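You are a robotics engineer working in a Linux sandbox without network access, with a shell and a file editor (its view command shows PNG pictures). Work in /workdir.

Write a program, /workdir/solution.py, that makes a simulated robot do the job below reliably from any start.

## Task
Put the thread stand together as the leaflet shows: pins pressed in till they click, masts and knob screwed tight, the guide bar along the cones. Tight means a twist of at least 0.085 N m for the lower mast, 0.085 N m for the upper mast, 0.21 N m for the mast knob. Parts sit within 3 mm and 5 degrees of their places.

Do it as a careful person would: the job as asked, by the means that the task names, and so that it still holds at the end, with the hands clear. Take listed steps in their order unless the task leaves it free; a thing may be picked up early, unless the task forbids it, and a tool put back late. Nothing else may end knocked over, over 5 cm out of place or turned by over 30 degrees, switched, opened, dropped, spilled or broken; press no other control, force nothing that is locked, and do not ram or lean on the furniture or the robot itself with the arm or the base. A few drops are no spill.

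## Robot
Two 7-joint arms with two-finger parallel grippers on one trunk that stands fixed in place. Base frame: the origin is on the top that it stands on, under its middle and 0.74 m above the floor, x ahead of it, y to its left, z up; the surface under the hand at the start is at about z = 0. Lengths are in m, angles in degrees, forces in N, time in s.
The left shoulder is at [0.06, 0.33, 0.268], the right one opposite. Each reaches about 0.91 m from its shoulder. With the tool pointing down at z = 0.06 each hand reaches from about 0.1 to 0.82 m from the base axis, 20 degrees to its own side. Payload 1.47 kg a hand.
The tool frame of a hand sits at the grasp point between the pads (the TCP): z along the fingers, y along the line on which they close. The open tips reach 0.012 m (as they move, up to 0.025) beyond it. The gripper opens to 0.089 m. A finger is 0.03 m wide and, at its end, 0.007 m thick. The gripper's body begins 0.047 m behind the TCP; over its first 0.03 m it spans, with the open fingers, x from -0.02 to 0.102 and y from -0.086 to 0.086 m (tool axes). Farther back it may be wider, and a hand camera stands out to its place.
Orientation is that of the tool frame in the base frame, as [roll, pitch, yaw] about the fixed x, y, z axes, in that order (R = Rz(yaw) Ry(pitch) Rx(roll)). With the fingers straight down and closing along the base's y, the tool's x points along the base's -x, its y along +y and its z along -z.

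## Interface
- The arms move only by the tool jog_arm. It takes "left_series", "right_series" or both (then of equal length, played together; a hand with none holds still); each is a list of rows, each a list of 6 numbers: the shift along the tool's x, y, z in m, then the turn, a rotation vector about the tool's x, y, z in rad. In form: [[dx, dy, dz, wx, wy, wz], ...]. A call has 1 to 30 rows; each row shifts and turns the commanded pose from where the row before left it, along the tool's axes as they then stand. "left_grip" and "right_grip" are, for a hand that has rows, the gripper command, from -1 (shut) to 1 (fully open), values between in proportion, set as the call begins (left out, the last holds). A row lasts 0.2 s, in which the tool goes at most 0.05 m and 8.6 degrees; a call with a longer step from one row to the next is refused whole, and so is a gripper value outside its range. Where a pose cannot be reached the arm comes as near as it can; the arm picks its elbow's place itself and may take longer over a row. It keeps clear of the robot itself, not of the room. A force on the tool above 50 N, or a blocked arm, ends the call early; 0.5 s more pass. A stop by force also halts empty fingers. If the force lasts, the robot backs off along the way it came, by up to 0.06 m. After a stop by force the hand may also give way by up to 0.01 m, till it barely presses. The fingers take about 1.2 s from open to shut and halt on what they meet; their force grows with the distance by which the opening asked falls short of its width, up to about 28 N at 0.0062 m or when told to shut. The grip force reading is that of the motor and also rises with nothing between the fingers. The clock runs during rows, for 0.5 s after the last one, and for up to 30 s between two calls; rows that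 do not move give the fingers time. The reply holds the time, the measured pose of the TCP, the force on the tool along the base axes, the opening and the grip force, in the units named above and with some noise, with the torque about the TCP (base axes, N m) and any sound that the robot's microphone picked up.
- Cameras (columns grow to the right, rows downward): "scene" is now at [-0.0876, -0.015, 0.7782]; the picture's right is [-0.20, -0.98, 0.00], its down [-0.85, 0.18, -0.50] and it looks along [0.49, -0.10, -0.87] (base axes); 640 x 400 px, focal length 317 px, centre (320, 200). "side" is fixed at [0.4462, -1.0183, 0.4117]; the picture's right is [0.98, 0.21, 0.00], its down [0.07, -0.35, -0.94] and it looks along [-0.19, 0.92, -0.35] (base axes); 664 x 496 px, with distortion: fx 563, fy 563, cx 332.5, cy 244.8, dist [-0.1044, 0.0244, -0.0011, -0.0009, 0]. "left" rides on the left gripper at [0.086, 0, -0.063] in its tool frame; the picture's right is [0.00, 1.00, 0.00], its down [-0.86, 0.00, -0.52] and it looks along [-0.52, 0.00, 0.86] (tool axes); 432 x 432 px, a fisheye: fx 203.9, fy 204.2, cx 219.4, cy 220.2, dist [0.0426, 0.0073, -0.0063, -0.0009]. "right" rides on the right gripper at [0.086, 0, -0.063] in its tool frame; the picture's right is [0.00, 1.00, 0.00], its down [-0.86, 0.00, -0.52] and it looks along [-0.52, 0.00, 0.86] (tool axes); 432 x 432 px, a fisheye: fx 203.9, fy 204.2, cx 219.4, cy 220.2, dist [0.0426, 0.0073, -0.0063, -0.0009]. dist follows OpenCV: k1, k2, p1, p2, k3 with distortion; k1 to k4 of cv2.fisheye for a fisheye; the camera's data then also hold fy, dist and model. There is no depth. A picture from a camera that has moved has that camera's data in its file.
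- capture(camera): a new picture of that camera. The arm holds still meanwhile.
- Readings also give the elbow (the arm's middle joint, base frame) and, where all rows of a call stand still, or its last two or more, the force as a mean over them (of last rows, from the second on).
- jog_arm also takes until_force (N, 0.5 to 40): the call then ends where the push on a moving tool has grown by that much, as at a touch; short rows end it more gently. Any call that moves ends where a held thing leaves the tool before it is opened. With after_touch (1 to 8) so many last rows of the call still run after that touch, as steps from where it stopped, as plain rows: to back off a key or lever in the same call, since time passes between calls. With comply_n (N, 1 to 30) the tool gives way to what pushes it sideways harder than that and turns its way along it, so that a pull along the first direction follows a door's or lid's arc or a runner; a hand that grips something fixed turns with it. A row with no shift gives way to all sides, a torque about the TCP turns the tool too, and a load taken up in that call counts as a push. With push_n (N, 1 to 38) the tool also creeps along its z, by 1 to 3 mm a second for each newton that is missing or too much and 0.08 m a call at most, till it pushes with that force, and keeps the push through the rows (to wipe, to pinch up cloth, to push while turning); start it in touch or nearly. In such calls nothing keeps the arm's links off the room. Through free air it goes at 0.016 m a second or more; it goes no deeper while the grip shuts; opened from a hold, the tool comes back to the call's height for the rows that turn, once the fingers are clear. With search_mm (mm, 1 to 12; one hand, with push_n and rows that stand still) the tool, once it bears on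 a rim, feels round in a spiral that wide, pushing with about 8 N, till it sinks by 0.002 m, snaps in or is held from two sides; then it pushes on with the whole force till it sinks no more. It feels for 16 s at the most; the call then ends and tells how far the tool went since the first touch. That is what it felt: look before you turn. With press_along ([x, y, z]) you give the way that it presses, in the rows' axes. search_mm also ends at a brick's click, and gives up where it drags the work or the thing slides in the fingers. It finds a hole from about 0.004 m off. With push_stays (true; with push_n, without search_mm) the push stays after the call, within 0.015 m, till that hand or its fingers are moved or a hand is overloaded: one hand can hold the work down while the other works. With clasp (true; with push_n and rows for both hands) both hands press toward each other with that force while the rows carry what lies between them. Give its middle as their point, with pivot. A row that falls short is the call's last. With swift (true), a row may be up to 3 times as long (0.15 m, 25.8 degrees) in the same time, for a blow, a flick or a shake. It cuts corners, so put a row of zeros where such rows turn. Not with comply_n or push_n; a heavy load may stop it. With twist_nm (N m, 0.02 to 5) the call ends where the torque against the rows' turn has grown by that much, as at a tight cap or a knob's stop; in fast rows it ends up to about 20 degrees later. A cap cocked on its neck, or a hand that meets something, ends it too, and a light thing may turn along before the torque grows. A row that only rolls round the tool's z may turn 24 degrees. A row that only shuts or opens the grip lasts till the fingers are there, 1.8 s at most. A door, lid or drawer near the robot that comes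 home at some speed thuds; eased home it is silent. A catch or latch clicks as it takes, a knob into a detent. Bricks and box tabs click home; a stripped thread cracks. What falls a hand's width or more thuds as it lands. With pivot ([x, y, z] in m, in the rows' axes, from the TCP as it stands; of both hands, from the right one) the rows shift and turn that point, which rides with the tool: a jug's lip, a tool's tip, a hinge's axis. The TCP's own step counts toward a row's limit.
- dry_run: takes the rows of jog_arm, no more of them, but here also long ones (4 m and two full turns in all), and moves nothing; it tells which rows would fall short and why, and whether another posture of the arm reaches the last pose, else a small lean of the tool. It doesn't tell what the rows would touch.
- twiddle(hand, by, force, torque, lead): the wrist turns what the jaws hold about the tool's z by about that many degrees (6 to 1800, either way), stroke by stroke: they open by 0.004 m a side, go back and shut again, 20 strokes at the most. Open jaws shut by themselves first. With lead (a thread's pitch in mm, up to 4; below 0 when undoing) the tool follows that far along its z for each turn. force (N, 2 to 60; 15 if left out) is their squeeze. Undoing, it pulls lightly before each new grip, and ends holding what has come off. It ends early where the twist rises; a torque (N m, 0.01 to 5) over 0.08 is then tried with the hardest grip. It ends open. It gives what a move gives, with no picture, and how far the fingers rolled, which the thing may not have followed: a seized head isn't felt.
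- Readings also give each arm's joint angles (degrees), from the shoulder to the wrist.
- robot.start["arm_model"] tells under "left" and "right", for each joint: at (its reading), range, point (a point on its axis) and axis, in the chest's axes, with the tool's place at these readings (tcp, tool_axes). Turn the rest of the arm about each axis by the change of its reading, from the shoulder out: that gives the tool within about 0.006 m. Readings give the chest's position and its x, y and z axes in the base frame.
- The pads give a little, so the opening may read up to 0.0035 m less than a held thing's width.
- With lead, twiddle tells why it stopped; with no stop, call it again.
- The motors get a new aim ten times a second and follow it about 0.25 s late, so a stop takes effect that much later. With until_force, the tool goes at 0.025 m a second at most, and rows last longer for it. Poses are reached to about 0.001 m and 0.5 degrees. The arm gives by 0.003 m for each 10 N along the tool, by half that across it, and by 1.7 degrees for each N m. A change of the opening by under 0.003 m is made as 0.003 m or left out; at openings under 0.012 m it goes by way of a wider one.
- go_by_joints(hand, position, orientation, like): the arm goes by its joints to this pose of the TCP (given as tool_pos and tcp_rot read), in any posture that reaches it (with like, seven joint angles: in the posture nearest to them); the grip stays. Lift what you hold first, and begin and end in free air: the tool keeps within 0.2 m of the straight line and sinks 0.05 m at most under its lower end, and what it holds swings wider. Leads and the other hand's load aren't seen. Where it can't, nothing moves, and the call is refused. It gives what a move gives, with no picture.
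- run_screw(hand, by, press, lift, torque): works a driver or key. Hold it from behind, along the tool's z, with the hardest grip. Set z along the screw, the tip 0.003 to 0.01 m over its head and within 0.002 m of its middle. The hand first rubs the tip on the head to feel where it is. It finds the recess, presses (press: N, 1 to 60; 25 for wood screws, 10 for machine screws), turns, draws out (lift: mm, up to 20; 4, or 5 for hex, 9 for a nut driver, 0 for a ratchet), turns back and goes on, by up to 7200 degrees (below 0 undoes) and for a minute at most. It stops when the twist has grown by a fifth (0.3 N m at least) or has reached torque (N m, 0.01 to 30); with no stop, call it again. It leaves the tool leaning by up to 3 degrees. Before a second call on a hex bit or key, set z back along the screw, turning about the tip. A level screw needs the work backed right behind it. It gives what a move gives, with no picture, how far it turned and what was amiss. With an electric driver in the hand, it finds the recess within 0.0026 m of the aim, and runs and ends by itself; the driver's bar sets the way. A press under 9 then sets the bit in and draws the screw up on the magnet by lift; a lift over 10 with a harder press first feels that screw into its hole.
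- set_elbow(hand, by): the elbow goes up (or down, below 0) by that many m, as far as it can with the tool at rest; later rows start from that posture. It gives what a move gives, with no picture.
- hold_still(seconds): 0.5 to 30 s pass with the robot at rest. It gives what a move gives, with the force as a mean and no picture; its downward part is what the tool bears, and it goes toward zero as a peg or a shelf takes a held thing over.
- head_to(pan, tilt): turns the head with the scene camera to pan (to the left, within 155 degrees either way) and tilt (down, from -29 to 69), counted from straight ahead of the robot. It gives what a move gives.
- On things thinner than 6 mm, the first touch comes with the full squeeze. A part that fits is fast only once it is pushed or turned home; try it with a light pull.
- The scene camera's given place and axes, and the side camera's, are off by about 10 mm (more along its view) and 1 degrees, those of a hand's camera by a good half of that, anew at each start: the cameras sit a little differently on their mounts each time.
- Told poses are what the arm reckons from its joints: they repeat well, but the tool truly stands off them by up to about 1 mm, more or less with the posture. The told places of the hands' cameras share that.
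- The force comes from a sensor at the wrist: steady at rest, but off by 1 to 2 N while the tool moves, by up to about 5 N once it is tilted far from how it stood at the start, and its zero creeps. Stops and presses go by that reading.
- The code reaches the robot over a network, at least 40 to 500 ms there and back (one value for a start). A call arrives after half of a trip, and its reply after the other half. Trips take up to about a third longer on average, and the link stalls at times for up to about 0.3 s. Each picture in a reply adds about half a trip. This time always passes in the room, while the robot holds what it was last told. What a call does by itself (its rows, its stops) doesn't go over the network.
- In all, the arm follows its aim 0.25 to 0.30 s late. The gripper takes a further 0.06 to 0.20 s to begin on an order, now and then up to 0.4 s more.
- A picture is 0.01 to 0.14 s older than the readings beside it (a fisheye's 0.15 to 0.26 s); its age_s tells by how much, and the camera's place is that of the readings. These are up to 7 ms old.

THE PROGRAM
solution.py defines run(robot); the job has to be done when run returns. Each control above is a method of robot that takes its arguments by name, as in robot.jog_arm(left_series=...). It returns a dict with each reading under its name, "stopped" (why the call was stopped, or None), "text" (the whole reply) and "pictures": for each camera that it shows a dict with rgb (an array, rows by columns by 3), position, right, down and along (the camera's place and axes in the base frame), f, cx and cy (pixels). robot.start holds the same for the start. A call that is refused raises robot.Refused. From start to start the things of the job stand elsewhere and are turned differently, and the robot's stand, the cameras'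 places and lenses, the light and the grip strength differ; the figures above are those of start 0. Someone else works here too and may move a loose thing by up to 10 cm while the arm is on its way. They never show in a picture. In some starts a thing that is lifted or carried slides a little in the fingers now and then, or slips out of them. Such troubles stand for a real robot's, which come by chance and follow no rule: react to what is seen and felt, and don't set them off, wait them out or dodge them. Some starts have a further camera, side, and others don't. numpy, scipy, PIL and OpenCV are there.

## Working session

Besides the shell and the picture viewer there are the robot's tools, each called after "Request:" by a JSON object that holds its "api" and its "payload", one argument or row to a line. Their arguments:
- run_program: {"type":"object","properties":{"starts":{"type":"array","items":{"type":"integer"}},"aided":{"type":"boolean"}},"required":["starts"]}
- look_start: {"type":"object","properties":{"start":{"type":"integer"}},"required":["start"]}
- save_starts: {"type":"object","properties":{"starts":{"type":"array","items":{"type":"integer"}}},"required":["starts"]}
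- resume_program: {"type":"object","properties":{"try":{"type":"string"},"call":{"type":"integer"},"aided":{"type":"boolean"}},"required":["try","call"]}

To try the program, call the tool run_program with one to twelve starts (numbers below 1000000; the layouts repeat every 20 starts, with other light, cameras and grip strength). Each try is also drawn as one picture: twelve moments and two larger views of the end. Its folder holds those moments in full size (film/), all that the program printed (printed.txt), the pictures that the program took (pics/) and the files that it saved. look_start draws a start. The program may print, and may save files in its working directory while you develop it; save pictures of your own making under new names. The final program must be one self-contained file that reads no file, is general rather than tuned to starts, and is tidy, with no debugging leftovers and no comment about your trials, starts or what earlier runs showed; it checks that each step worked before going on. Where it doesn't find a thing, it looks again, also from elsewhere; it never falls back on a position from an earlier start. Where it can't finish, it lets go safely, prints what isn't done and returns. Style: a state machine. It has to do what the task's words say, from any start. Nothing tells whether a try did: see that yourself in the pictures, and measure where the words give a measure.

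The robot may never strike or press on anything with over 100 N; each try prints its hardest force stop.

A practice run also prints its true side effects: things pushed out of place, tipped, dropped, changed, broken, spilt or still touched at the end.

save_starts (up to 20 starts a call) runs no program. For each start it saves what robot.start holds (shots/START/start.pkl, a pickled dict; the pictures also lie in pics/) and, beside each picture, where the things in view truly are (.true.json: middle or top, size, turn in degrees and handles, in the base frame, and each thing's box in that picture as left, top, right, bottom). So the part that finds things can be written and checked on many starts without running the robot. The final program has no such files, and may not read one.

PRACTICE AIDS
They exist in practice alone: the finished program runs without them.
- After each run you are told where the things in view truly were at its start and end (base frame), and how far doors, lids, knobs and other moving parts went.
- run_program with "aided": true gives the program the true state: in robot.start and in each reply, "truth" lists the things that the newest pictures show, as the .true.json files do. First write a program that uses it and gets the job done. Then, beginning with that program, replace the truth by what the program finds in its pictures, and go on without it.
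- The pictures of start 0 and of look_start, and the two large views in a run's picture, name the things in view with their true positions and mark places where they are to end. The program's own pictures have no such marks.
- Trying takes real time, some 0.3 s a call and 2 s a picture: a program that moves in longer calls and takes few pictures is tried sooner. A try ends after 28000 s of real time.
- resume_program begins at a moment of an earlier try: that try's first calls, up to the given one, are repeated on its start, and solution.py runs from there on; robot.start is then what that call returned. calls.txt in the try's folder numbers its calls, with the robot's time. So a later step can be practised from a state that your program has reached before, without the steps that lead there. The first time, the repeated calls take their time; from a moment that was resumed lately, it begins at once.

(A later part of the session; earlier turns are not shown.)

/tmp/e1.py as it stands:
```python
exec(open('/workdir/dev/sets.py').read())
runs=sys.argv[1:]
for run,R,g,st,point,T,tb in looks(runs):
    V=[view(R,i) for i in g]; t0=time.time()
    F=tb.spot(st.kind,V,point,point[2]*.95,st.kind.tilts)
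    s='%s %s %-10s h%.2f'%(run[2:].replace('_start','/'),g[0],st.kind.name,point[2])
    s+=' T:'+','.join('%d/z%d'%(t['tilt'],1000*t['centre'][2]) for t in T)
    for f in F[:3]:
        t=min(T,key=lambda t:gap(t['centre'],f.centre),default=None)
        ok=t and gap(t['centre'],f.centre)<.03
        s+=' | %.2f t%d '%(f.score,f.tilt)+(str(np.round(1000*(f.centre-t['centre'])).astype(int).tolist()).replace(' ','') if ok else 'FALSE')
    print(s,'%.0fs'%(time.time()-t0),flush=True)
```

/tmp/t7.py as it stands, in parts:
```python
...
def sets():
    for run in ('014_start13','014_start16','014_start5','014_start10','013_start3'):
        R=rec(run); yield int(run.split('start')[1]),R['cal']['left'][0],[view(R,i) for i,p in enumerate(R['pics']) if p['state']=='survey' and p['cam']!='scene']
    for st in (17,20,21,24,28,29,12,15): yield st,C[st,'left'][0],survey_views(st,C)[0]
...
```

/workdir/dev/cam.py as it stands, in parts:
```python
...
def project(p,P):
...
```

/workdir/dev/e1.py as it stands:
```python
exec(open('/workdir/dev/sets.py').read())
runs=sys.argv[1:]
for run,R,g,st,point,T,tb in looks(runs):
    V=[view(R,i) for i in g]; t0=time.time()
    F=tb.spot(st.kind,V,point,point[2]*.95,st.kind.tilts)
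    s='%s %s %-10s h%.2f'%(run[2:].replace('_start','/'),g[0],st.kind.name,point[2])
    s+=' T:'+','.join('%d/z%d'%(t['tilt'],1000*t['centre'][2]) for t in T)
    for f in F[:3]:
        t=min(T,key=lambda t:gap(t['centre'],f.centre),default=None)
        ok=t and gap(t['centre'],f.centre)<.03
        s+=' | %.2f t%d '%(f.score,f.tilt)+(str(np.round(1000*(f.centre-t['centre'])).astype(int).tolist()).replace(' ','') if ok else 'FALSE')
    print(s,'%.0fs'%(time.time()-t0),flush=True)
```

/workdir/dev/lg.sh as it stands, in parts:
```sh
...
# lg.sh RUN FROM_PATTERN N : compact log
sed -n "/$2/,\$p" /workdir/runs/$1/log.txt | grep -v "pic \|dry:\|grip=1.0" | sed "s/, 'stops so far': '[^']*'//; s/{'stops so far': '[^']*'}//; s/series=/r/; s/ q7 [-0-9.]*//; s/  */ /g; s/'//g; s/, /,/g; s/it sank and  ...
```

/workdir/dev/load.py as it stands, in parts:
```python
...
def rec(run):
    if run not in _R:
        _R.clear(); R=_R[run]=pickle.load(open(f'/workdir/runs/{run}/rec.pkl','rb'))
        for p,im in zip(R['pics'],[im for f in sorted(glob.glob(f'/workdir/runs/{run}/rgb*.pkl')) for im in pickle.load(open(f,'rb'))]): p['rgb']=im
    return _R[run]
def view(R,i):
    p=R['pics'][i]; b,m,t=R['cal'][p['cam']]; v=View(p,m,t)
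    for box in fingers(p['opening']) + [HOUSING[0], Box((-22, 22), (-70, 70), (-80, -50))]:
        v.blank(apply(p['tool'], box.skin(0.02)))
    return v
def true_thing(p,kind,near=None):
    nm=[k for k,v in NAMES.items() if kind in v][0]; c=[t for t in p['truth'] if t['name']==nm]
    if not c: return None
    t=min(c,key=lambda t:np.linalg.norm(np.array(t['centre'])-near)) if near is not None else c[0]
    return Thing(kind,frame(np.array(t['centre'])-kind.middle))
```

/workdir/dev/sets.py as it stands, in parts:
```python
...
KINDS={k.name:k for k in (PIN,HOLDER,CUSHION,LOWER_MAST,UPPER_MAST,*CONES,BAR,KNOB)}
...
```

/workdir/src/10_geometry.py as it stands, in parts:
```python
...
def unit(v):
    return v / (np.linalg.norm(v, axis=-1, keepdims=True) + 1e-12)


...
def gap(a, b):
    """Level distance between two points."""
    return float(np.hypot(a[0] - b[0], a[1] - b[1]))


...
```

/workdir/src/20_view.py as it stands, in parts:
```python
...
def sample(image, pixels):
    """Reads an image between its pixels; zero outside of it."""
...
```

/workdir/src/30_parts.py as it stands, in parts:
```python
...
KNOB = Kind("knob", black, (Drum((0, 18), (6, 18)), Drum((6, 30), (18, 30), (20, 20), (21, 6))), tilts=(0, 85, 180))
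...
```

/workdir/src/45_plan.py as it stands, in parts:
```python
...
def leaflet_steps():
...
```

Request:
{"api": "run_program", "payload": {
  "starts": [22,27,29,31,34,38,24,28],
  "aided": true
}}

```text
start 22: the program ran to its end; ended at 578 s after 305 calls; force stops 0; side effects: none; picture: runs/019_start22/film.png
truly, at the start (base frame, m): thread stand base middle [0.314, -0.101, 0.017], turned -83.0 degrees; cone holder middle [0.103, 0.239, 0.018], turned 77.0 degrees; quilting thread cone middle [0.494, -0.362, 0.058], turned 35.0 degrees; cone holder middle [0.254, 0.177, 0.026], turned -82.0 degrees; quilting thread cone middle [0.494, -0.492, 0.058], turned -40.0 degrees; cone holder middle [0.253, 0.101, 0.026], turned -82.0 degrees; quilting thread cone middle [0.492, -0.157, 0.022], turned -8.0 degrees; stand pincushion middle [0.346, 0.09, 0.027], turned -20.0 degrees; guide bar middle [0.296, -0.395, 0.022], turned -83.0 degrees; cone pin middle [0.373, 0.26, 0.053], turned -82.0 degrees; cone pin middle [0.382, 0.195, 0.053], turned -82.0 degrees; cone pin middle [0.392, 0.131, 0.053], turned -82.0 degrees; lower mast middle [0.356, -0.302, 0.067], turned -83.0 degrees; upper mast middle [0.376, -0.471, 0.06], turned -83.0 degrees; mast knob middle [0.38, -0.514, 0.019], turned -83.0 degrees; pin board middle [0.313, 0.185, 0.011], turned -82.0 degrees
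truly, at the end (base frame, m): 
sim 578 real 1203 cpu 60 left holder/pick: part is not where it was; middle holder/pick: part is not where it was

start 27: the program ran to its end; ended at 596 s after 342 calls; force stops 0; side effects: none; picture: runs/019_start27/film.png
truly, at the start (base frame, m): thread stand base middle [0.271, -0.134, 0.017], turned -91.0 degrees; cone holder middle [0.123, 0.245, 0.018], turned -77.0 degrees; quilting thread cone middle [0.463, -0.429, 0.05], turned 124.0 degrees; cone holder middle [0.323, 0.212, 0.026], turned -176.0 degrees; quilting thread cone middle [0.396, -0.521, 0.058], turned 148.0 degrees; cone holder middle [0.246, 0.045, 0.026], turned 1.0 degrees; quilting thread cone middle [0.452, -0.246, 0.022], turned 176.0 degrees; stand pincushion middle [0.312, 0.039, 0.027], turned -82.0 degrees; guide bar middle [0.213, -0.423, 0.022], turned -91.0 degrees; cone pin middle [0.372, 0.199, 0.053], turned -91.0 degrees; cone pin middle [0.371, 0.134, 0.053], turned -91.0 degrees; cone pin middle [0.37, 0.069, 0.053], turned -91.0 degrees; lower mast middle [0.284, -0.339, 0.067], turned -91.0 degrees; upper mast middle [0.281, -0.509, 0.06], turned -91.0 degrees; mast knob middle [0.258, -0.453, 0.019], turned -77.0 degrees; thread stand leaflet middle [0.583, -0.157, 0.133], turned -91.0 degrees
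truly, at the end (base frame, m): thread stand base middle [0.271, -0.134, 0.017], turned -91.0 degrees; cone holder middle [0.123, 0.245, 0.018], turned -77.0 degrees; quilting thread cone middle [0.463, -0.429, 0.05], turned 124.0 degrees; cone holder middle [0.264, 0.01, 0.022], turned 155.0 degrees; quilting thread cone middle [0.305, -0.265, 0.042], turned -173.0 degrees; cone holder middle [0.241, 0.107, 0.027], turned 39.0 degrees; quilting thread cone middle [0.452, -0.246, 0.022], turned 176.0 degrees; stand pincushion middle [0.278, -0.14, 0.039], turned 13.0 degrees; guide bar middle [0.258, -0.338, 0.012], turned -45.0 degrees; cone pin middle [0.224, -0.177, 0.026], turned -47.0 degrees; cone pin middle [0.337, 0.009, 0.021], turned -151.0 degrees; cone pin middle [0.219, -0.103, 0.026], turned -119.0 degrees; lower mast middle [0.41, -0.21, 0.008], turned 156.0 degrees; upper mast middle [0.281, -0.509, 0.06], turned -91.0 degrees; mast knob middle [0.258, -0.453, 0.019], turned -77.0 degrees; cone board middle [0.301, -0.425, 0.011], turned -91.0 degrees
sim 595 real 1289 cpu 62 knob/pick: g is in the fingers' way; upper mast/pick: part is not where it was

start 29: the program ran to its end; ended at 659 s after 393 calls; force stops 0; side effects: none; picture: runs/019_start29/film.png
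truly, at the start (base frame, m): thread stand base middle [0.25, 0.034, 0.017], turned -84.0 degrees; cone holder middle [0.041, 0.431, 0.018], turned -82.0 degrees; quilting thread cone middle [0.396, -0.242, 0.058], turned -84.0 degrees; cone holder middle [0.221, 0.335, 0.026], turned 21.0 degrees; quilting thread cone middle [0.398, -0.445, 0.022], turned 8.0 degrees; cone holder middle [0.181, 0.223, 0.026], turned -84.0 degrees; quilting thread cone middle [0.386, -0.15, 0.058], turned -84.0 degrees; stand pincushion middle [0.255, 0.237, 0.027], turned -64.0 degrees; guide bar middle [0.229, -0.26, 0.022], turned -84.0 degrees; cone pin middle [0.307, 0.377, 0.053], turned -84.0 degrees; cone pin middle [0.314, 0.313, 0.053], turned -84.0 degrees; cone pin middle [0.321, 0.248, 0.053], turned -84.0 degrees; lower mast middle [0.289, -0.168, 0.067], turned -84.0 degrees; upper mast middle [0.308, -0.337, 0.06], turned -84.0 degrees; mast knob middle [0.28, -0.424, 0.011], turned -3.0 degrees; thread stand leaflet middle [0.507, 0.135, 0.133], turned -85.0 degrees
truly, at the end (base frame, m): thread stand base middle [0.25, 0.034, 0.017], turned -84.0 degrees; cone holder middle [0.041, 0.431, 0.018], turned -82.0 degrees; quilting thread cone middle [0.403, -0.245, 0.058], turned -93.0 degrees; cone holder middle [0.28, 0.187, 0.022], turned 169.0 degrees; quilting thread cone middle [0.381, -0.202, 0.03], turned -61.0 degrees; cone holder middle [0.104, 0.227, 0.019], turned -123.0 degrees; quilting thread cone middle [0.389, -0.145, 0.058], turned -79.0 degrees; stand pincushion middle [0.397, -0.022, 0.019], turned 66.0 degrees; guide bar middle [0.259, -0.133, 0.021], turned -82.0 degrees; cone pin middle [0.352, 0.256, 0.019], turned -13.0 degrees; cone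 pin middle [0.134, 0.154, 0.008], turned 155.0 degrees; cone pin middle [0.187, 0.162, 0.006], turned -88.0 degrees; lower mast middle [0.374, -0.008, 0.008], turned -21.0 degrees; upper mast middle [0.244, -0.259, 0.016], turned -90.0 degrees; mast knob middle [0.26, -0.3, 0.022], turned 174.0 degrees; cone board middle [0.317, -0.251, 0.011], turned -83.0 degrees
sim 659 real 1428 cpu 63

start 31: the program ran to its end; ended at 664 s after 368 calls; force stops 0; side effects: none; picture: runs/019_start31/film.png
truly, at the start (base frame, m): thread stand base middle [0.279, -0.027, 0.017], turned -82.0 degrees; cone holder middle [0.214, 0.397, 0.018], turned 39.0 degrees; quilting thread cone middle [0.466, -0.279, 0.058], turned -165.0 degrees; cone holder middle [0.282, 0.188, 0.026], turned 47.0 degrees; quilting thread cone middle [0.486, -0.393, 0.058], turned -51.0 degrees; cone holder middle [0.205, 0.159, 0.026], turned -82.0 degrees; quilting thread cone middle [0.466, -0.112, 0.022], turned 8.0 degrees; stand pincushion middle [0.254, 0.322, 0.027], turned -166.0 degrees; guide bar middle [0.269, -0.322, 0.022], turned -82.0 degrees; cone pin middle [0.325, 0.318, 0.053], turned -82.0 degrees; cone pin middle [0.335, 0.253, 0.053], turned -82.0 degrees; cone pin middle [0.344, 0.189, 0.053], turned -82.0 degrees; lower mast middle [0.326, -0.228, 0.067], turned -82.0 degrees; upper mast middle [0.35, -0.396, 0.06], turned -82.0 degrees; mast knob middle [0.336, -0.312, 0.019], turned -82.0 degrees; thread stand leaflet middle [0.576, 0.003, 0.133], turned -80.0 degrees
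truly, at the end (base frame, m): thread stand base middle [0.279, -0.027, 0.017], turned -82.0 degrees; cone holder middle [0.214, 0.397, 0.018], turned 39.0 degrees; quilting thread cone middle [0.466, -0.279, 0.058], turned -165.0 degrees; cone holder middle [0.195, 0.211, 0.027], turned -37.0 degrees; quilting thread cone middle [0.486, -0.393, 0.058], turned -51.0 degrees; cone holder middle [0.219, 0.079, 0.038], turned -66.0 degrees; quilting thread cone middle [0.467, -0.112, 0.022], turned 10.0 degrees; stand pincushion middle [0.309, 0.404, 0.019], turned 81.0 degrees; guide bar middle [0.297, -0.235, 0.019], turned -89.0 degrees; cone pin middle [0.233, 0.116, 0.006], turned -80.0 degrees; cone pin middle [0.304, 0.129, 0.021], turned 24.0 degrees; cone pin middle [0.266, 0.105, 0.006], turned -79.0 degrees; lower mast middle [0.435, -0.106, 0.008], turned -179.0 degrees; upper mast middle [0.338, -0.212, 0.06], turned -31.0 degrees; mast knob middle [0.242, -0.181, 0.014], turned 33.0 degrees; thread stand leaflet middle [0.576, 0.003, 0.133], turned -80.0 degrees
sim 664 real 1442 cpu 67 blue cone/pick: g is in the fingers' way

start 34: the program ran to its end; ended at 808 s after 467 calls; force stops 0; side effects: none; picture: runs/019_start34/film.png
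truly, at the start (base frame, m): thread stand base middle [0.306, -0.076, 0.017], turned -77.0 degrees; cone holder middle [0.125, 0.248, 0.022], turned -178.0 degrees; quilting thread cone middle [0.565, -0.309, 0.05], turned 107.0 degrees; cone holder middle [0.211, 0.179, 0.026], turned -77.0 degrees; quilting thread cone middle [0.605, -0.484, 0.022], turned 68.0 degrees; cone holder middle [0.217, 0.103, 0.026], turned -77.0 degrees; quilting thread cone middle [0.462, -0.243, 0.058], turned -77.0 degrees; stand pincushion middle [0.285, 0.206, 0.027], turned -78.0 degrees; guide bar middle [0.319, -0.371, 0.022], turned -77.0 degrees; cone pin middle [0.324, 0.272, 0.053], turned -77.0 degrees; cone pin middle [0.338, 0.208, 0.053], turned -77.0 degrees; cone pin middle [0.353, 0.145, 0.053], turned -77.0 degrees; lower mast middle [0.369, -0.272, 0.067], turned -77.0 degrees; upper mast middle [0.407, -0.438, 0.06], turned -77.0 degrees; mast knob middle [0.394, -0.393, 0.019], turned -63.0 degrees; cone board middle [0.405, -0.351, 0.011], turned -77.0 degrees
truly, at the end (base frame, m): thread stand base middle [0.306, -0.076, 0.017], turned -77.0 degrees; cone holder middle [0.125, 0.248, 0.022], turned -178.0 degrees; quilting thread cone middle [0.421, -0.1, 0.022], turned -150.0 degrees; cone holder middle [0.24, 0.086, 0.027], turned 154.0 degrees; quilting thread cone middle [0.605, -0.484, 0.022], turned 68.0 degrees; cone holder middle [0.204, 0.05, 0.024], turned -136.0 degrees; quilting thread cone middle [0.463, -0.243, 0.058], turned -77.0 degrees; stand pincushion middle [0.459, 0.096, 0.019], turned 17.0 degrees; guide bar middle [0.329, -0.231, 0.036], turned -3.0 degrees; cone pin middle [0.33, 0.107, 0.012], turned -5.0 degrees; cone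 pin middle [0.261, 0.068, 0.011], turned 118.0 degrees; cone pin middle [0.299, 0.039, 0.024], turned 2.0 degrees; lower mast middle [0.347, -0.239, 0.021], turned 9.0 degrees; upper mast middle [0.407, -0.438, 0.06], turned -77.0 degrees; mast knob middle [0.452, -0.414, 0.019], turned -61.0 degrees; thread stand leaflet middle [0.58, 0.057, 0.133], turned -78.0 degrees
sim 808 real 1689 cpu 73 knob/pick: g is in the fingers' way

start 38: the program ran to its end; ended at 652 s after 375 calls; force stops 0; side effects: none; picture: runs/019_start38/film.png
truly, at the start (base frame, m): thread stand base middle [0.275, 0.026, 0.017], turned -84.0 degrees; cone holder middle [0.209, 0.445, 0.018], turned 149.0 degrees; quilting thread cone middle [0.501, -0.225, 0.05], turned 153.0 degrees; cone holder middle [0.212, 0.291, 0.026], turned -84.0 degrees; quilting thread cone middle [0.533, -0.299, 0.022], turned 108.0 degrees; cone holder middle [0.268, 0.369, 0.026], turned 150.0 degrees; quilting thread cone middle [0.432, -0.137, 0.058], turned 154.0 degrees; stand pincushion middle [0.39, 0.371, 0.023], turned -159.0 degrees; guide bar middle [0.251, -0.268, 0.022], turned -84.0 degrees; cone pin middle [0.335, 0.369, 0.053], turned -84.0 degrees; cone pin middle [0.342, 0.304, 0.053], turned -84.0 degrees; cone pin middle [0.348, 0.239, 0.053], turned -84.0 degrees; lower mast middle [0.312, -0.177, 0.067], turned -84.0 degrees; upper mast middle [0.33, -0.346, 0.06], turned -84.0 degrees; mast knob middle [0.341, -0.24, 0.019], turned -56.0 degrees; thread stand leaflet middle [0.576, 0.078, 0.133], turned -81.0 degrees
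truly, at the end (base frame, m): thread stand base middle [0.275, 0.026, 0.017], turned -84.0 degrees; cone holder middle [0.209, 0.445, 0.018], turned 149.0 degrees; quilting thread cone middle [0.501, -0.225, 0.05], turned 153.0 degrees; cone holder middle [0.278, 0.229, 0.026], turned -40.0 degrees; quilting thread cone middle [0.252, -0.091, 0.042], turned 12.0 degrees; cone holder middle [0.252, 0.174, 0.031], turned 93.0 degrees; quilting thread cone middle [0.432, -0.137, 0.058], turned 154.0 degrees; stand pincushion middle [0.457, 0.079, 0.019], turned -131.0 degrees; guide bar middle [0.237, -0.267, 0.022], turned -84.0 degrees; cone pin middle [0.342, 0.169, 0.006], turned -84.0 degrees; cone pin middle [0.296, 0.14, 0.024], turned -41.0 degrees; cone pin middle [0.241, 0.09, 0.026], turned 143.0 degrees; lower mast middle [0.456, 0.0, 0.008], turned -178.0 degrees; upper mast middle [0.286, -0.272, 0.023], turned 104.0 degrees; mast knob middle [0.333, -0.223, 0.022], turned 26.0 degrees; cone board middle [0.338, -0.259, 0.011], turned -84.0 degrees
sim 652 real 1386 cpu 64 guide bar/pick: g is in the fingers' way

start 24: the program ran to its end; ended at 666 s after 353 calls; force stops 0; side effects: none; picture: runs/019_start24/film.png
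truly, at the start (base frame, m): thread stand base middle [0.257, -0.081, 0.017], turned -86.0 degrees; cone holder middle [0.197, 0.315, 0.022], turned 12.0 degrees; quilting thread cone middle [0.507, -0.361, 0.022], turned -100.0 degrees; cone holder middle [0.222, 0.189, 0.026], turned -80.0 degrees; quilting thread cone middle [0.368, -0.473, 0.058], turned -48.0 degrees; cone holder middle [0.224, 0.113, 0.026], turned -80.0 degrees; quilting thread cone middle [0.341, -0.37, 0.058], turned -45.0 degrees; stand pincushion middle [0.286, 0.181, 0.027], turned 91.0 degrees; guide bar middle [0.223, -0.374, 0.022], turned -86.0 degrees; cone pin middle [0.338, 0.276, 0.053], turned -80.0 degrees; cone pin middle [0.35, 0.212, 0.053], turned -80.0 degrees; cone pin middle [0.362, 0.148, 0.053], turned -80.0 degrees; lower mast middle [0.287, -0.284, 0.067], turned -86.0 degrees; upper mast middle [0.298, -0.454, 0.06], turned -86.0 degrees; mast knob middle [0.301, -0.514, 0.014], turned -148.0 degrees; thread stand leaflet middle [0.538, -0.03, 0.133], turned -87.0 degrees
truly, at the end (base frame, m): thread stand base middle [0.257, -0.081, 0.017], turned -86.0 degrees; cone holder middle [0.197, 0.315, 0.022], turned 12.0 degrees; quilting thread cone middle [0.375, -0.126, 0.024], turned -12.0 degrees; cone holder middle [0.223, 0.192, 0.026], turned -80.0 degrees; quilting thread cone middle [0.368, -0.473, 0.058], turned -48.0 degrees; cone holder middle [0.202, 0.15, 0.026], turned -138.0 degrees; quilting thread cone middle [0.341, -0.37, 0.058], turned -45.0 degrees; stand pincushion middle [0.294, 0.067, 0.018], turned -113.0 degrees; guide bar middle [0.271, -0.223, 0.004], turned -172.0 degrees; cone pin middle [0.284, -0.044, 0.026], turned 155.0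 degrees; cone pin middle [0.254, 0.056, 0.021], turned 36.0 degrees; cone pin middle [0.193, -0.009, 0.026], turned -34.0 degrees; lower mast middle [0.438, -0.152, 0.008], turned 180.0 degrees; upper mast middle [0.301, -0.257, 0.06], turned -39.0 degrees; mast knob middle [0.331, -0.299, 0.019], turned 41.0 degrees; thread stand leaflet middle [0.538, -0.03, 0.133], turned -87.0 degrees
sim 665 real 1395 cpu 61 left holder/pick: part is not where it was; middle holder/pick: part is not where it was

start 28: the program ran to its end; ended at 621 s after 346 calls; force stops 0; side effects: none; picture: runs/019_start28/film.png
truly, at the start (base frame, m): thread stand base middle [0.279, -0.146, 0.017], turned -56.0 degrees; cone holder middle [-0.076, 0.08, 0.018], turned 149.0 degrees; quilting thread cone middle [0.641, -0.251, 0.022], turned -66.0 degrees; cone holder middle [0.098, 0.057, 0.026], turned -56.0 degrees; quilting thread cone middle [0.649, -0.489, 0.022], turned 25.0 degrees; cone holder middle [0.131, -0.012, 0.026], turned -56.0 degrees; quilting thread cone middle [0.486, -0.245, 0.058], turned -56.0 degrees; stand pincushion middle [0.18, 0.034, 0.027], turned -97.0 degrees; guide bar middle [0.399, -0.416, 0.022], turned -56.0 degrees; cone pin middle [0.169, 0.184, 0.053], turned -56.0 degrees; cone pin middle [0.206, 0.13, 0.053], turned -56.0 degrees; cone pin middle [0.242, 0.077, 0.053], turned -56.0 degrees; lower mast middle [0.409, -0.306, 0.067], turned -56.0 degrees; upper mast middle [0.505, -0.446, 0.06], turned -56.0 degrees; mast knob middle [0.455, -0.377, 0.019], turned -56.0 degrees; thread stand leaflet middle [0.499, 0.031, 0.133], turned -59.0 degrees
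truly, at the end (base frame, m): thread stand base middle [0.279, -0.146, 0.017], turned -56.0 degrees; cone holder middle [-0.076, 0.08, 0.018], turned 149.0 degrees; quilting thread cone middle [0.641, -0.251, 0.022], turned -66.0 degrees; cone holder middle [0.124, 0.034, 0.026], turned 106.0 degrees; quilting thread cone middle [0.649, -0.489, 0.022], turned 25.0 degrees; cone holder middle [0.168, -0.047, 0.023], turned 35.0 degrees; quilting thread cone middle [0.269, -0.371, 0.022], turned 35.0 degrees; stand pincushion middle [0.181, 0.035, 0.027], turned -99.0 degrees; guide bar middle [0.386, -0.349, 0.021], turned -55.0 degrees; cone pin middle [0.169, 0.184, 0.053], turned -56.0 degrees; cone pin middle [0.289, 0.029, 0.006], turned -58.0 degrees; cone pin middle [0.209, -0.085, 0.026], turned 1.0 degrees; lower mast middle [0.389, -0.129, 0.02], turned -33.0 degrees; upper mast middle [0.452, -0.351, 0.06], turned -42.0 degrees; mast knob middle [0.431, -0.093, 0.011], turned -1.0 degrees; cone board middle [0.472, -0.367, 0.011], turned -56.0 degrees
sim 621 real 1349 cpu 72 pincushion/pick: g is in the fingers' way
```

```bash
cd /workdir; (python3 dev/e1.py 019_start22 019_start27 019_start29 019_start31 > /tmp/o1.txt &  python3 dev/e1.py 019_start34 019_start38 019_start24 019_start28 > /tmp/o2.txt; wait); cat /tmp/o1.txt /tmp/o2.txt | grep "h0.1" | cut -c1-130
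```

```text
9/22 24 pin        h0.16 T:94/z26 | 0.63 t95 [0,1,0] 7s
9/22 32 pin        h0.16 T:93/z6,93/z6 | 0.71 t91 [0,0,1] | 0.61 t91 FALSE | 0.57 t94 FALSE 7s
9/22 40 pin        h0.17 T:94/z14,93/z6,93/z6 | 0.67 t91 FALSE | 0.62 t95 FALSE | 0.57 t91 [1,3,3] 6s
9/22 50 pincushion h0.16 T:0/z19 | 0.90 t0 [-1,0,0] 2s
9/22 53 knob       h0.17 T:0/z19 | 0.82 t81 [-1,1,4] 2s
9/22 61 knob       h0.18 T:180/z11 | 0.74 t12 [-1,1,5] 3s
9/22 69 lower mast h0.17 T:84/z13 | 0.70 t84 [-1,0,1] 6s
9/27 24 pin        h0.17 T:94/z26 | 0.60 t92 FALSE | 0.57 t96 [0,0,1] 6s
9/27 32 pin        h0.16 T:81/z21,94/z26 | 0.73 t82 [2,1,0] | 0.70 t94 [2,-1,0] | 0.61 t95 FALSE 7s
9/27 40 pin        h0.17 T:93/z26,94/z26 | 0.63 t91 [0,1,1] 6s
9/27 48 holder     h0.17 T:103/z27 | 0.59 t92 [2,-2,5] 7s
9/27 56 holder     h0.16 T:14/z22,103/z27 | 0.76 t102 [0,0,2] 6s
9/27 64 pincushion h0.17 T:86/z39 | 0.71 t80 [0,1,1] 2s
9/27 67 knob       h0.16 T:0/z19 | 0.80 t0 [1,0,0] 2s
9/27 76 lower mast h0.17 T:90/z8 | 0.67 t89 [0,0,0] 6s
9/27 85 guide bar  h0.17 T:180/z12 | 0.98 t0 [0,0,0] | 0.71 t0 [21,-21,0] | 0.70 t0 FALSE 5s
9/27 93 yellow cone h0.16 T:76/z42 | 0.77 t74 [1,0,2] 5s
9/29 24 pin        h0.17 T:93/z6 | 0.70 t92 [1,0,6] | 0.59 t88 [29,8,5] | 0.58 t96 FALSE 7s
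9/29 32 pin        h0.17 T:113/z19 | 0.57 t87 FALSE | 0.56 t88 FALSE 7s
9/29 40 pin        h0.17 T:93/z26,93/z6 | 0.61 t91 [1,0,1] | 0.61 t93 [0,-1,4] 7s
9/29 48 holder     h0.16 T:103/z19 | 0.71 t102 [0,0,2] 7s
9/29 56 holder     h0.16 T:117/z22 | 0.75 t117 [1,0,2] 7s
9/29 64 pincushion h0.17 T:86/z19 | 0.84 t80 [0,1,1] 2s
9/29 67 knob       h0.17 T:0/z11 | 0.82 t82 [1,0,4] 2s
9/29 75 knob       h0.17 T:151/z22 | 0.82 t0 [0,-1,-3] 2s
9/29 83 lower mast h0.16 T:90/z8 | 0.73 t90 [0,1,0] 6s
9/29 91 upper mast h0.16 T:0/z60 | 0.64 t0 [1,1,0] 1s
9/29 99 guide bar  h0.18 T:5/z21 | 0.95 t4 [0,0,0] | 0.69 t4 [4,-29,0] | 0.65 t4 FALSE 5s
9/29 102 yellow cone h0.16 T:95/z22 | 0.86 t95 [0,1,2] 3s
9/29 110 yellow cone h0.16 T:95/z30 | 0.63 t93 [-1,1,4] 3s
9/31 24 pin        h0.16 T:93/z6 | 0.62 t92 [0,0,5] | 0.57 t89 FALSE 6s
9/31 32 pin        h0.16 T:93/z6,93/z6 | 0.65 t87 FALSE | 0.62 t89 FALSE | 0.59 t92 [-6,3,3] 6s
9/31 40 pin        h0.17 T:93/z6,104/z21,93/z6 | 0.63 t94 [-1,3,7] 7s
9/31 48 holder     h0.17 T:0/z38 | 0.88 t0 [-1,0,0] 7s
9/31 56 holder     h0.17 T:103/z27,0/z38 | 0.89 t0 [0,0,0] | 0.70 t104 [-1,0,2] 7s
9/31 64 pincushion h0.17 T:86/z19 | 0.75 t80 [-1,1,1] 1s
9/31 67 knob       h0.17 T:0/z19 | 0.82 t86 [0,0,4] 2s
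9/31 75 knob       h0.17 T:83/z14 | 0.61 t79 [0,2,2] 4s
9/31 83 lower mast h0.17 T:90/z8 | 0.66 t90 [0,0,3] 7s
9/31 91 upper mast h0.17 T:0/z60 | 0.80 t0 [0,0,0] 3s
9/31 99 guide bar  h0.16 T:4/z19 | 0.97 t4 [0,0,0] | 0.70 t3 [1,-30,0] | 0.68 t4 [0,30,1] 5s
9/31 102 blue cone  h0.16 T:95/z22 | 0.88 t95 [0,0,3] 5s
9/34 24 pin        h0.16 T:90/z24 | 0.56 t90 [0,-1,1] 6s
9/34 32 pin        h0.16 T:100/z11,90/z24 | 0.70 t99 [-1,-1,0] | 0.61 t88 FALSE | 0.56 t92 [1,-1,1] 7s
9/34 40 pin        h0.17 T:90/z12,100/z11,90/z24 | 0.67 t96 [0,0,2] | 0.66 t92 [1,0,1] 6s
9/34 48 holder     h0.16 T:96/z25 | 0.89 t96 [1,-1,2] 6s
9/34 56 holder     h0.16 T:103/z27,87/z24 | 0.80 t102 [1,-1,2] 7s
9/34 64 pincushion h0.17 T:86/z19 | 0.90 t81 [0,0,1] 2s
9/34 67 knob       h0.16 T:0/z19 | 0.86 t0 [0,0,0] 2s
9/34 76 lower mast h0.16 T:98/z21 | 0.63 t96 [0,0,2] 6s
9/34 79 upper mast h0.17 T: 0s
9/34 126 red cone   h0.16 T:95/z22 | 0.88 t94 [-1,-1,3] 5s
9/38 24 pin        h0.17 T:93/z26 6s
9/38 32 pin        h0.17 T:90/z24,93/z26 | 0.65 t92 [2,2,-4] | 0.58 t89 [1,-2,0] | 0.56 t92 FALSE 6s
9/38 40 pin        h0.17 T:93/z6,90/z24,93/z26 | 0.66 t90 [0,-1,1] | 0.63 t92 [0,1,-5] 6s
9/38 48 holder     h0.16 T:0/z26 | 0.93 t0 [0,0,0] 6s
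9/38 56 holder     h0.16 T:0/z26,15/z31 | 0.89 t14 [0,0,1] | 0.70 t0 [0,0,0] 7s
9/38 64 pincushion h0.16 T:86/z19 | 0.84 t81 [1,0,1] 2s
9/38 67 knob       h0.16 T:0/z19 | 0.82 t83 [0,1,4] 3s
9/38 75 knob       h0.16 T:83/z22 | 0.60 t90 [0,0,1] 4s
9/38 83 lower mast h0.16 T:90/z8 | 0.77 t89 [-1,0,0] 6s
9/38 91 upper mast h0.17 T:77/z27 | 0.70 t85 [0,1,-7] 2s
9/38 95 yellow cone h0.17 T:95/z22 | 0.74 t94 [0,0,3] 3s
9/38 103 yellow cone h0.17 T:95/z42 | 0.64 t95 [0,0,2] 6s
9/24 24 pin        h0.17 T:95/z26 | 0.58 t94 [-1,0,0] 7s
9/24 32 pin        h0.17 T:104/z21,95/z26 | 0.71 t92 [-1,0,1] | 0.65 t89 FALSE | 0.61 t102 [-1,1,1] 6s
9/24 40 pin        h0.17 T:93/z26,104/z21,95/z26 | 0.70 t93 [0,1,0] 7s
9/24 50 pincushion h0.17 T:168/z18 2s
9/24 53 knob       h0.16 T:83/z14 | 0.63 t83 [0,0,1] 2s
9/24 61 knob       h0.17 T:180/z19 | 0.88 t0 [0,0,-1] 4s
9/24 69 lower mast h0.17 T:90/z8 | 0.70 t90 [1,0,0] 6s
9/24 77 upper mast h0.17 T:0/z60 | 0.69 t0 [1,0,0] 3s
9/24 88 red cone   h0.17 T:95/z22 | 0.89 t95 [0,0,2] 2s
9/24 96 red cone   h0.16 T:96/z24 | 0.81 t95 [0,0,4] 4s
9/28 22 pin        h0.17 T:0/z53 | 0.65 t0 [0,0,0] 4s
9/28 30 pin        h0.16 T:93/z6,93/z26 | 0.65 t94 [0,0,1] | 0.63 t0 FALSE | 0.59 t89 FALSE 7s
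9/28 33 pin        h0.16 T: 7s
9/28 36 pin        h0.17 T:93/z6,93/z26 | 0.68 t93 [3,-1,1] 6s
9/28 49 holder     h0.16 T:180/z26,88/z23 | 0.87 t178 [0,-1,0] 7s
9/28 53 knob       h0.17 T:0/z19 | 0.78 t81 [0,-2,4] 2s
9/28 61 knob       h0.17 T:180/z11 | 0.79 t93 [1,0,0] 3s
9/28 69 lower mast h0.17 T:108/z20 7s
9/28 77 upper mast h0.17 T:0/z60 | 0.66 t0 [0,-1,0] 3s
9/28 85 guide bar  h0.16 T:16/z21 | 0.83 t3 [0,-2,-2] | 0.64 t2 FALSE | 0.62 t2 [-18,23,-1] 5s
9/28 93 blue cone  h0.16 T:95/z22 | 0.60 t96 [1,-1,2] 5s
```

```bash
cd /workdir && for r in 22 27 31 34 38 24 28; do grep -B7 "SETBACK" runs/019_start$r/log.txt | grep -v "dry:" | grep "plan \|fit:\|SETBACK\|force=6\|pic " | sed "s/, 'stops so far': '[^']*'//; s/series=/r/; s/ q7.*//; s/  */ /g; s/'//g; s/, /,/g; s/^/$r:/" | cut -c1-150; done
```

```text
22: 287.2 plan left lean 0 slant 0 roll -11->-9 w 39.1 cost 0.11 cpu 0.4
22: 293.1 pic 43 left call 150
22: 293.1 fit: holder 0.20 at [248.2,101.9,25.8] tilt 0 ERR [-5.8,-75.1,-0.2] truetilt 0 moved [-4.2,1.1,0.0]
22: 293.1 SETBACK the part is not where it was
22: 293.1 plan left lean 0 slant 0 roll -11->-5 w 39.1 cost 0.11 cpu 0.4
22: 295.5 pic 44 left call 153
22: 295.5 fit: holder 0.20 at [248.3,102.5,25.8] tilt 0 ERR [-5.7,-74.5,-0.2] truetilt 0 moved [-4.0,1.7,0.0]
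22: 295.5 SETBACK the part is not where it was
27: 443.2 plan right lean 0 slant 0 roll -59->-53 w 30.0 cost 0.04 cpu 0.4
27: 452.8 pic 70 right call 256
27: 452.8 fit: knob 0.85 at [257.9,-452.7,18.5] tilt 0 ERR [-0.1,0.3,-0.5] truetilt 0 moved [-0.8,0.3,-0.0]
27: 452.8 fit: knob 0.84 at [257.9,-452.7,18.5] tilt 0 ERR [-0.1,0.3,-0.5] truetilt 0 moved [-0.5,0.1,0.0]
27: 456.2 jog r force=6.0 r9 -> [258.5,-453.1,41.3] F [0.1,-0.6,0.5] w 0.0484
27: 456.2 SETBACK something is in the fingers way
27: 499.2 plan right lean 0 slant 0 roll -5->-8 w 15.9 cost 0.00 cpu 0.4
27: 506.5 pic 79 right call 288
27: 506.5 fit: upper mast 0.43 at [281.2,-509.6,59.5] tilt 0 ERR [0.2,-0.6,-0.5] truetilt 0 moved [-1.9,0.8,0.0]
27: 506.5 SETBACK the part is not where it was
31: 647.5 plan right lean 76 slant 25 roll 56->53 w 49.2 cost 2.36 cpu 0.7
31: 660.3 pic 105 right call 366
31: 660.3 fit: blue cone 0.96 at [466.5,-109.9,25.2] tilt 96 ERR [-0.5,2.1,3.2] truetilt 95 moved [-0.2,2.6,-0.0]
31: 660.3 fit: blue cone 0.96 at [466.8,-111.4,24.3] tilt 97 ERR [-0.2,0.6,2.3] truetilt 95 moved [0.0,0.7,-0.0]
31: 664.0 jog r force=6.0 r12 -> [460.9,-93.3,48.0] F [-0.7,0.4,-0.2] w 0.0668
31: 664.0 SETBACK something is in the fingers way
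34: 453.0 plan right lean 0 slant 0 roll 56->61 w 29.9 cost 0.04 cpu 0.4
34: 462.5 pic 70 right call 252
34: 462.5 fit: knob 0.03 at [394.0,-393.4,18.5] tilt 0 ERR [-58.0,20.6,-0.5] truetilt 0 moved [0.3,0.0,-0.0]
34: 465.5 jog r force=6.0 r8 -> [395.0,-392.9,46.3] F [-0.8,0.4,1.3] w 0.0471
34: 465.5 SETBACK something is in the fingers way
38: 574.4 plan right lean 0 slant 0 roll 77->41 w 20.0 cost 0.04 cpu 0.1
38: 577.8 pic 94 right call 332
38: 577.8 fit: guide bar 0.93 at [250.2,-267.5,22.0] tilt 0 ERR [0.2,0.5,0.0] truetilt 0 moved [0.5,-0.1,0.0]
38: 577.8 fit: guide bar 0.93 at [250.2,-267.5,22.0] tilt 0 ERR [0.2,0.5,0.0] truetilt 0 moved [0.2,-0.1,0.0]
38: 583.0 jog r force=6.0 r8 -> [250.4,-267.2,57.8] F [0.7,0.1,0.3] w 0.0343
38: 583.0 SETBACK something is in the fingers way
24: 300.7 plan left lean 0 slant 0 roll -37->-37 w 39.1 cost 0.12 cpu 0.4
24: 307.7 pic 43 left call 157
24: 307.7 fit: holder 0.11 at [222.7,113.4,25.8] tilt 0 ERR [20.7,-36.6,-0.2] truetilt 0 moved [-0.3,0.0,-0.0]
24: 307.7 SETBACK the part is not where it was
24: 313.7 plan left lean 0 slant 0 roll 23->27 w 39.1 cost 0.12 cpu 0.4
24: 319.4 pic 44 left call 162
24: 319.4 fit: holder 0.17 at [225.2,114.2,25.8] tilt 0 ERR [23.2,-35.8,-0.2] truetilt 0 moved [2.2,0.9,-0.0]
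24: 319.4 SETBACK the part is not where it was
28: 351.8 plan right lean 0 slant 0 roll -12->-6 w 38.5 cost 0.07 cpu 1.4
28: 360.8 pic 52 right call 193
28: 360.8 fit: pincushion 0.90 at [181.0,34.4,27.0] tilt 0 ERR [-0.0,-0.6,-0.0] truetilt 0 moved [0.6,0.7,0.0]
28: 360.8 fit: pincushion 0.90 at [181.0,34.4,27.0] tilt 0 ERR [-0.0,-0.6,-0.0] truetilt 0 moved [0.2,0.3,-0.0]
28: 363.8 jog r force=6.0 r10 -> [180.9,36.0,63.2] F [0.3,-0.2,2.2] w 0.0567
28: 363.8 SETBACK something is in the fingers way
```

```bash
cd /workdir && cat dev/mont.py && cat > dev/k3.py <<'E'
# k3.py out "run:pic:kind" ... : crops of true things in 3 views, with the finder's best drawn in a 4th-6th
exec(open('/workdir/dev/sets.py').read())
from PIL import Image
def bare(v,c,half,n=200):
    look=unit(c-v.eye); side=unit(np.cross(look,Z)); up=np.cross(side,look)
    g=np.linspace(-half,half,n); G=c+g[None,:,None]*side-g[:,None,None]*up; px=v.project(G)
    return np.clip(sample(v.rgb,px)*(0.6+0.4*sample(v.clear,px))[...,None],0,255).astype(np.uint8)
if __name__=='__main__':
  rows=[]
  for a in sys.argv[2:]:
    r,i,nm=a.split(':'); R=rec(r.replace('/','_start')); i=int(i); p=R['pics'][i]; k=KINDS[nm.replace('_',' ')]
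    t=true_thing(p,k,p['tool'][:3,3]); gam=.5 if k is KNOB else 1
    rows.append(np.hstack([(255*(bare(view(R,j),t.centre,k.size*1.4)/255.)**gam).astype(np.uint8) for j in range(i,i+3)]))
  if len(rows)%2: rows.append(0*rows[0])
  Image.fromarray(np.vstack([np.hstack(rows[i:i+2]) for i in range(0,len(rows),2)])).save(sys.argv[1])
E
python3 dev/k3.py /tmp/a.png 019/22:53:knob 019/22:61:knob 019/29:67:knob 019/29:75:knob 019/31:75:knob 019/38:67:knob 019/38:75:knob 019/24:53:knob 019/24:61:knob 019/28:61:knob
```

```text
import numpy as np, cv2
def mont(ims,cols,name,scale=1):
    ims=[cv2.resize(i,None,fx=scale,fy=scale,interpolation=cv2.INTER_CUBIC) if scale!=1 else i for i in ims]
    h=max(i.shape[0] for i in ims); w=max(i.shape[1] for i in ims)
    rows=(len(ims)+cols-1)//cols
    M=np.zeros((rows*h,cols*w,3),np.uint8)
    for k,i in enumerate(ims):
        if i.ndim==2: i=np.dstack([i]*3)
        M[k//cols*h:k//cols*h+i.shape[0],k%cols*w:k%cols*w+i.shape[1]]=i
    cv2.imwrite(name,M[...,::-1])
```

View /tmp/a.png

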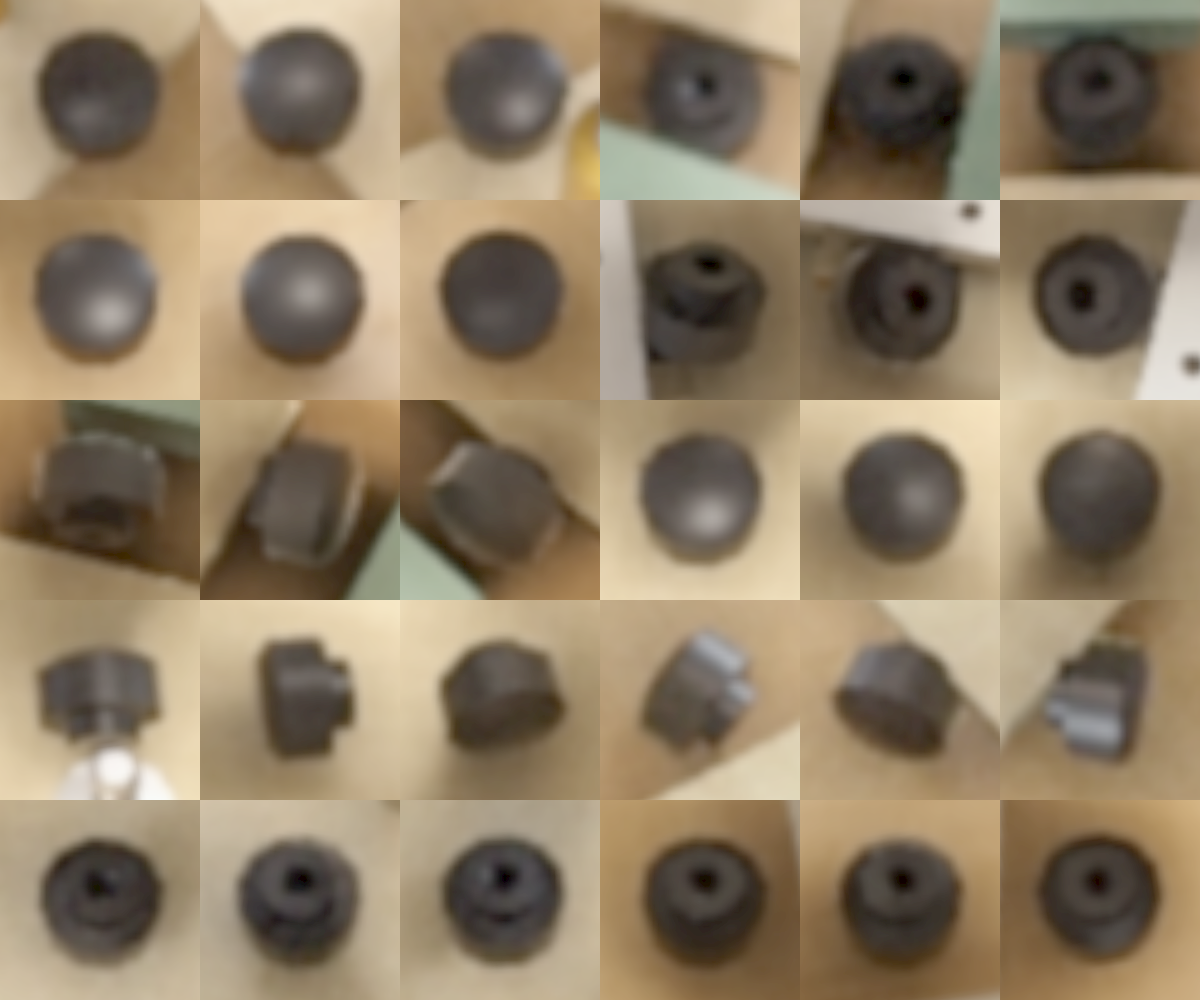

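```bash
cd /workdir && cat > /tmp/q.py <<'E'
exec(open('/workdir/dev/k3.py').read().split("if __name__")[0])
R=rec('019_start27'); print([t for t in R['pics'][32]['truth'] if t['name']=='cone pin'][0])
rows=[]
for a in "22:40 27:24 29:32 31:32 38:24 34:24 28:69 34:79 27:77 24:50".split():
    r,i=a.split(':'); R=rec('019_start'+r); i=int(i); p=R['pics'][i+2]; k={s.name:s for s in leaflet_steps()}[p['step']].kind
    t=true_thing(p,k,p['tool'][:3,3]) or true_thing(R['pics'][6],k)
    if a=='34:79': i=min(range(79,120),key=lambda j:gap(R['pics'][j]['tool'][:3,3],t.centre)); print(i,R['pics'][i]['tool'][:3,3]); i=79+(i-79)//3*3
    if a=='27:77': ii=[6,7,79]
    else: ii=range(i,i+3)
    rows.append(np.hstack([bare(view(R,j),t.centre,k.size*1.2) for j in ii]))
Image.fromarray(np.vstack([np.hstack(rows[i:i+2]) for i in range(0,len(rows),2)])).save('/tmp/a.png')
E
python3 /tmp/q.py; grep -A14 "  base" runs/019_start34/log.txt | head -15 | cut -c1-110 | grep -v "pin\|holder"
```

```text
{'name': 'cone pin', 'centre': [0.372, 0.199, 0.053], 'size': [0.016, 0.016, 0.085], 'yaw': -91.0, 'tilt': 0, 'foot_top_z': [0.01, 0.095]}
  98.5   base [306.1, -76.5] 103.1 boards [(0.79, [270.0, -26.1]), (0.76, [-289.6, -33.9])]
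  98.5    red cone 0.92 at [564.0, -308.5, 49.5] tilt 0 ERR [-1.0, 0.5, -0.5] truetilt 0
  98.5    yellow cone 0.57 at [604.2, -482.8, 24.9] tilt 94 ERR [-0.8, 1.2, 2.9] truetilt 95
  98.5    blue cone 0.83 at [461.4, -242.9, 57.5] tilt 0 ERR [-0.6, 0.1, -0.5] truetilt 0
  98.5    guide bar 0.91 at [318.0, -371.3, 22.0] tilt 0 ERR [-1.0, -0.3, 0.0] truetilt 0
  98.5    knob 0.89 at [393.9, -393.4, 18.5] tilt 0 ERR [-0.1, -0.4, -0.5] truetilt 0
  98.5    lower mast 0.77 at [367.9, -272.4, 67.0] tilt 0 ERR [-1.1, -0.4, 0.0] truetilt 0
  98.5 NEXT  call 64Traceback (most recent call last):
  File "/tmp/q.py", line 7, in <module>
    if a=='34:79': i=min(range(79,120),key=lambda j:gap(R['pics'][j]['tool'][:3,3],t.centre)); print(i,R['pics'][i]['tool'][:3,3]); i=79+(i-79)//3*3
                     ~~~^^^^^^^^^^^^^^^^^^^^^^^^^^^^^^^^^^^^^^^^^^^^^^^^^^^^^^^^^^^^^^^^^^^^^
  File "/tmp/q.py", line 7, in <lambda>
    if a=='34:79': i=min(range(79,120),key=lambda j:gap(R['pics'][j]['tool'][:3,3],t.centre)); print(i,R['pics'][i]['tool'][:3,3]); i=79+(i-79)//3*3
                                                        ~~~~~~~~~~~~^^^^^^^^
KeyError: 'tool'
```

View /tmp/a.png

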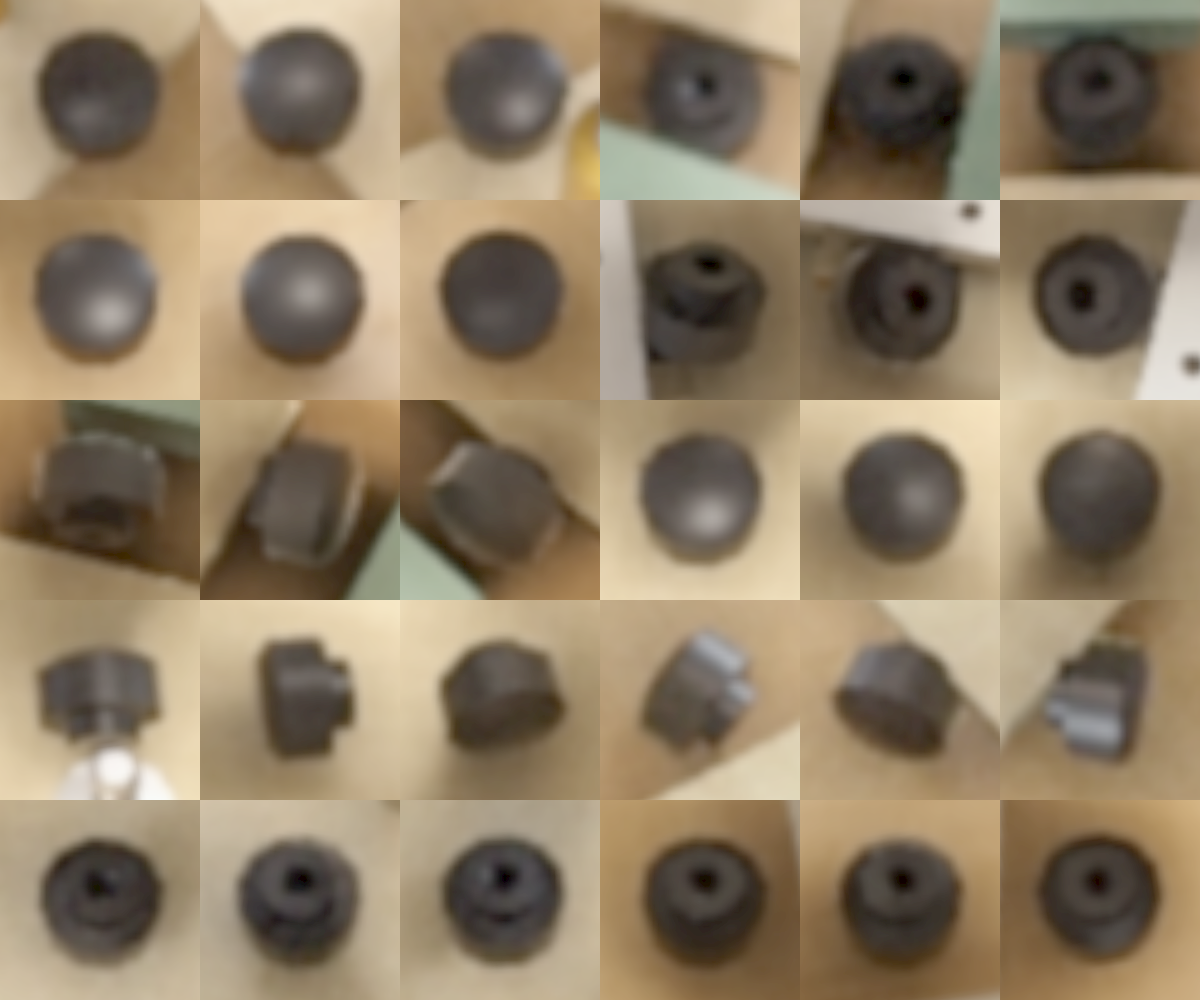

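```bash
cd /workdir && sed -i "s/min(range(79,120),key=/min([j for j in range(79,112) if 'tool' in R['pics'][j]],key=/" /tmp/q.py && sed -i "s/if t\['name'\]=='cone pin'\]\[0\]/if t['name']=='cone pin' and t['tilt']>30][0]/" /tmp/q.py && python3 /tmp/q.py
```

```text
{'name': 'cone pin', 'centre': [0.336, 0.009, 0.021], 'size': [0.016, 0.016, 0.085], 'yaw': -148.0, 'tilt': 81, 'foot_top_z': [0.005, 0.037]}
95 [ 0.27 -0.34  0.26]
```

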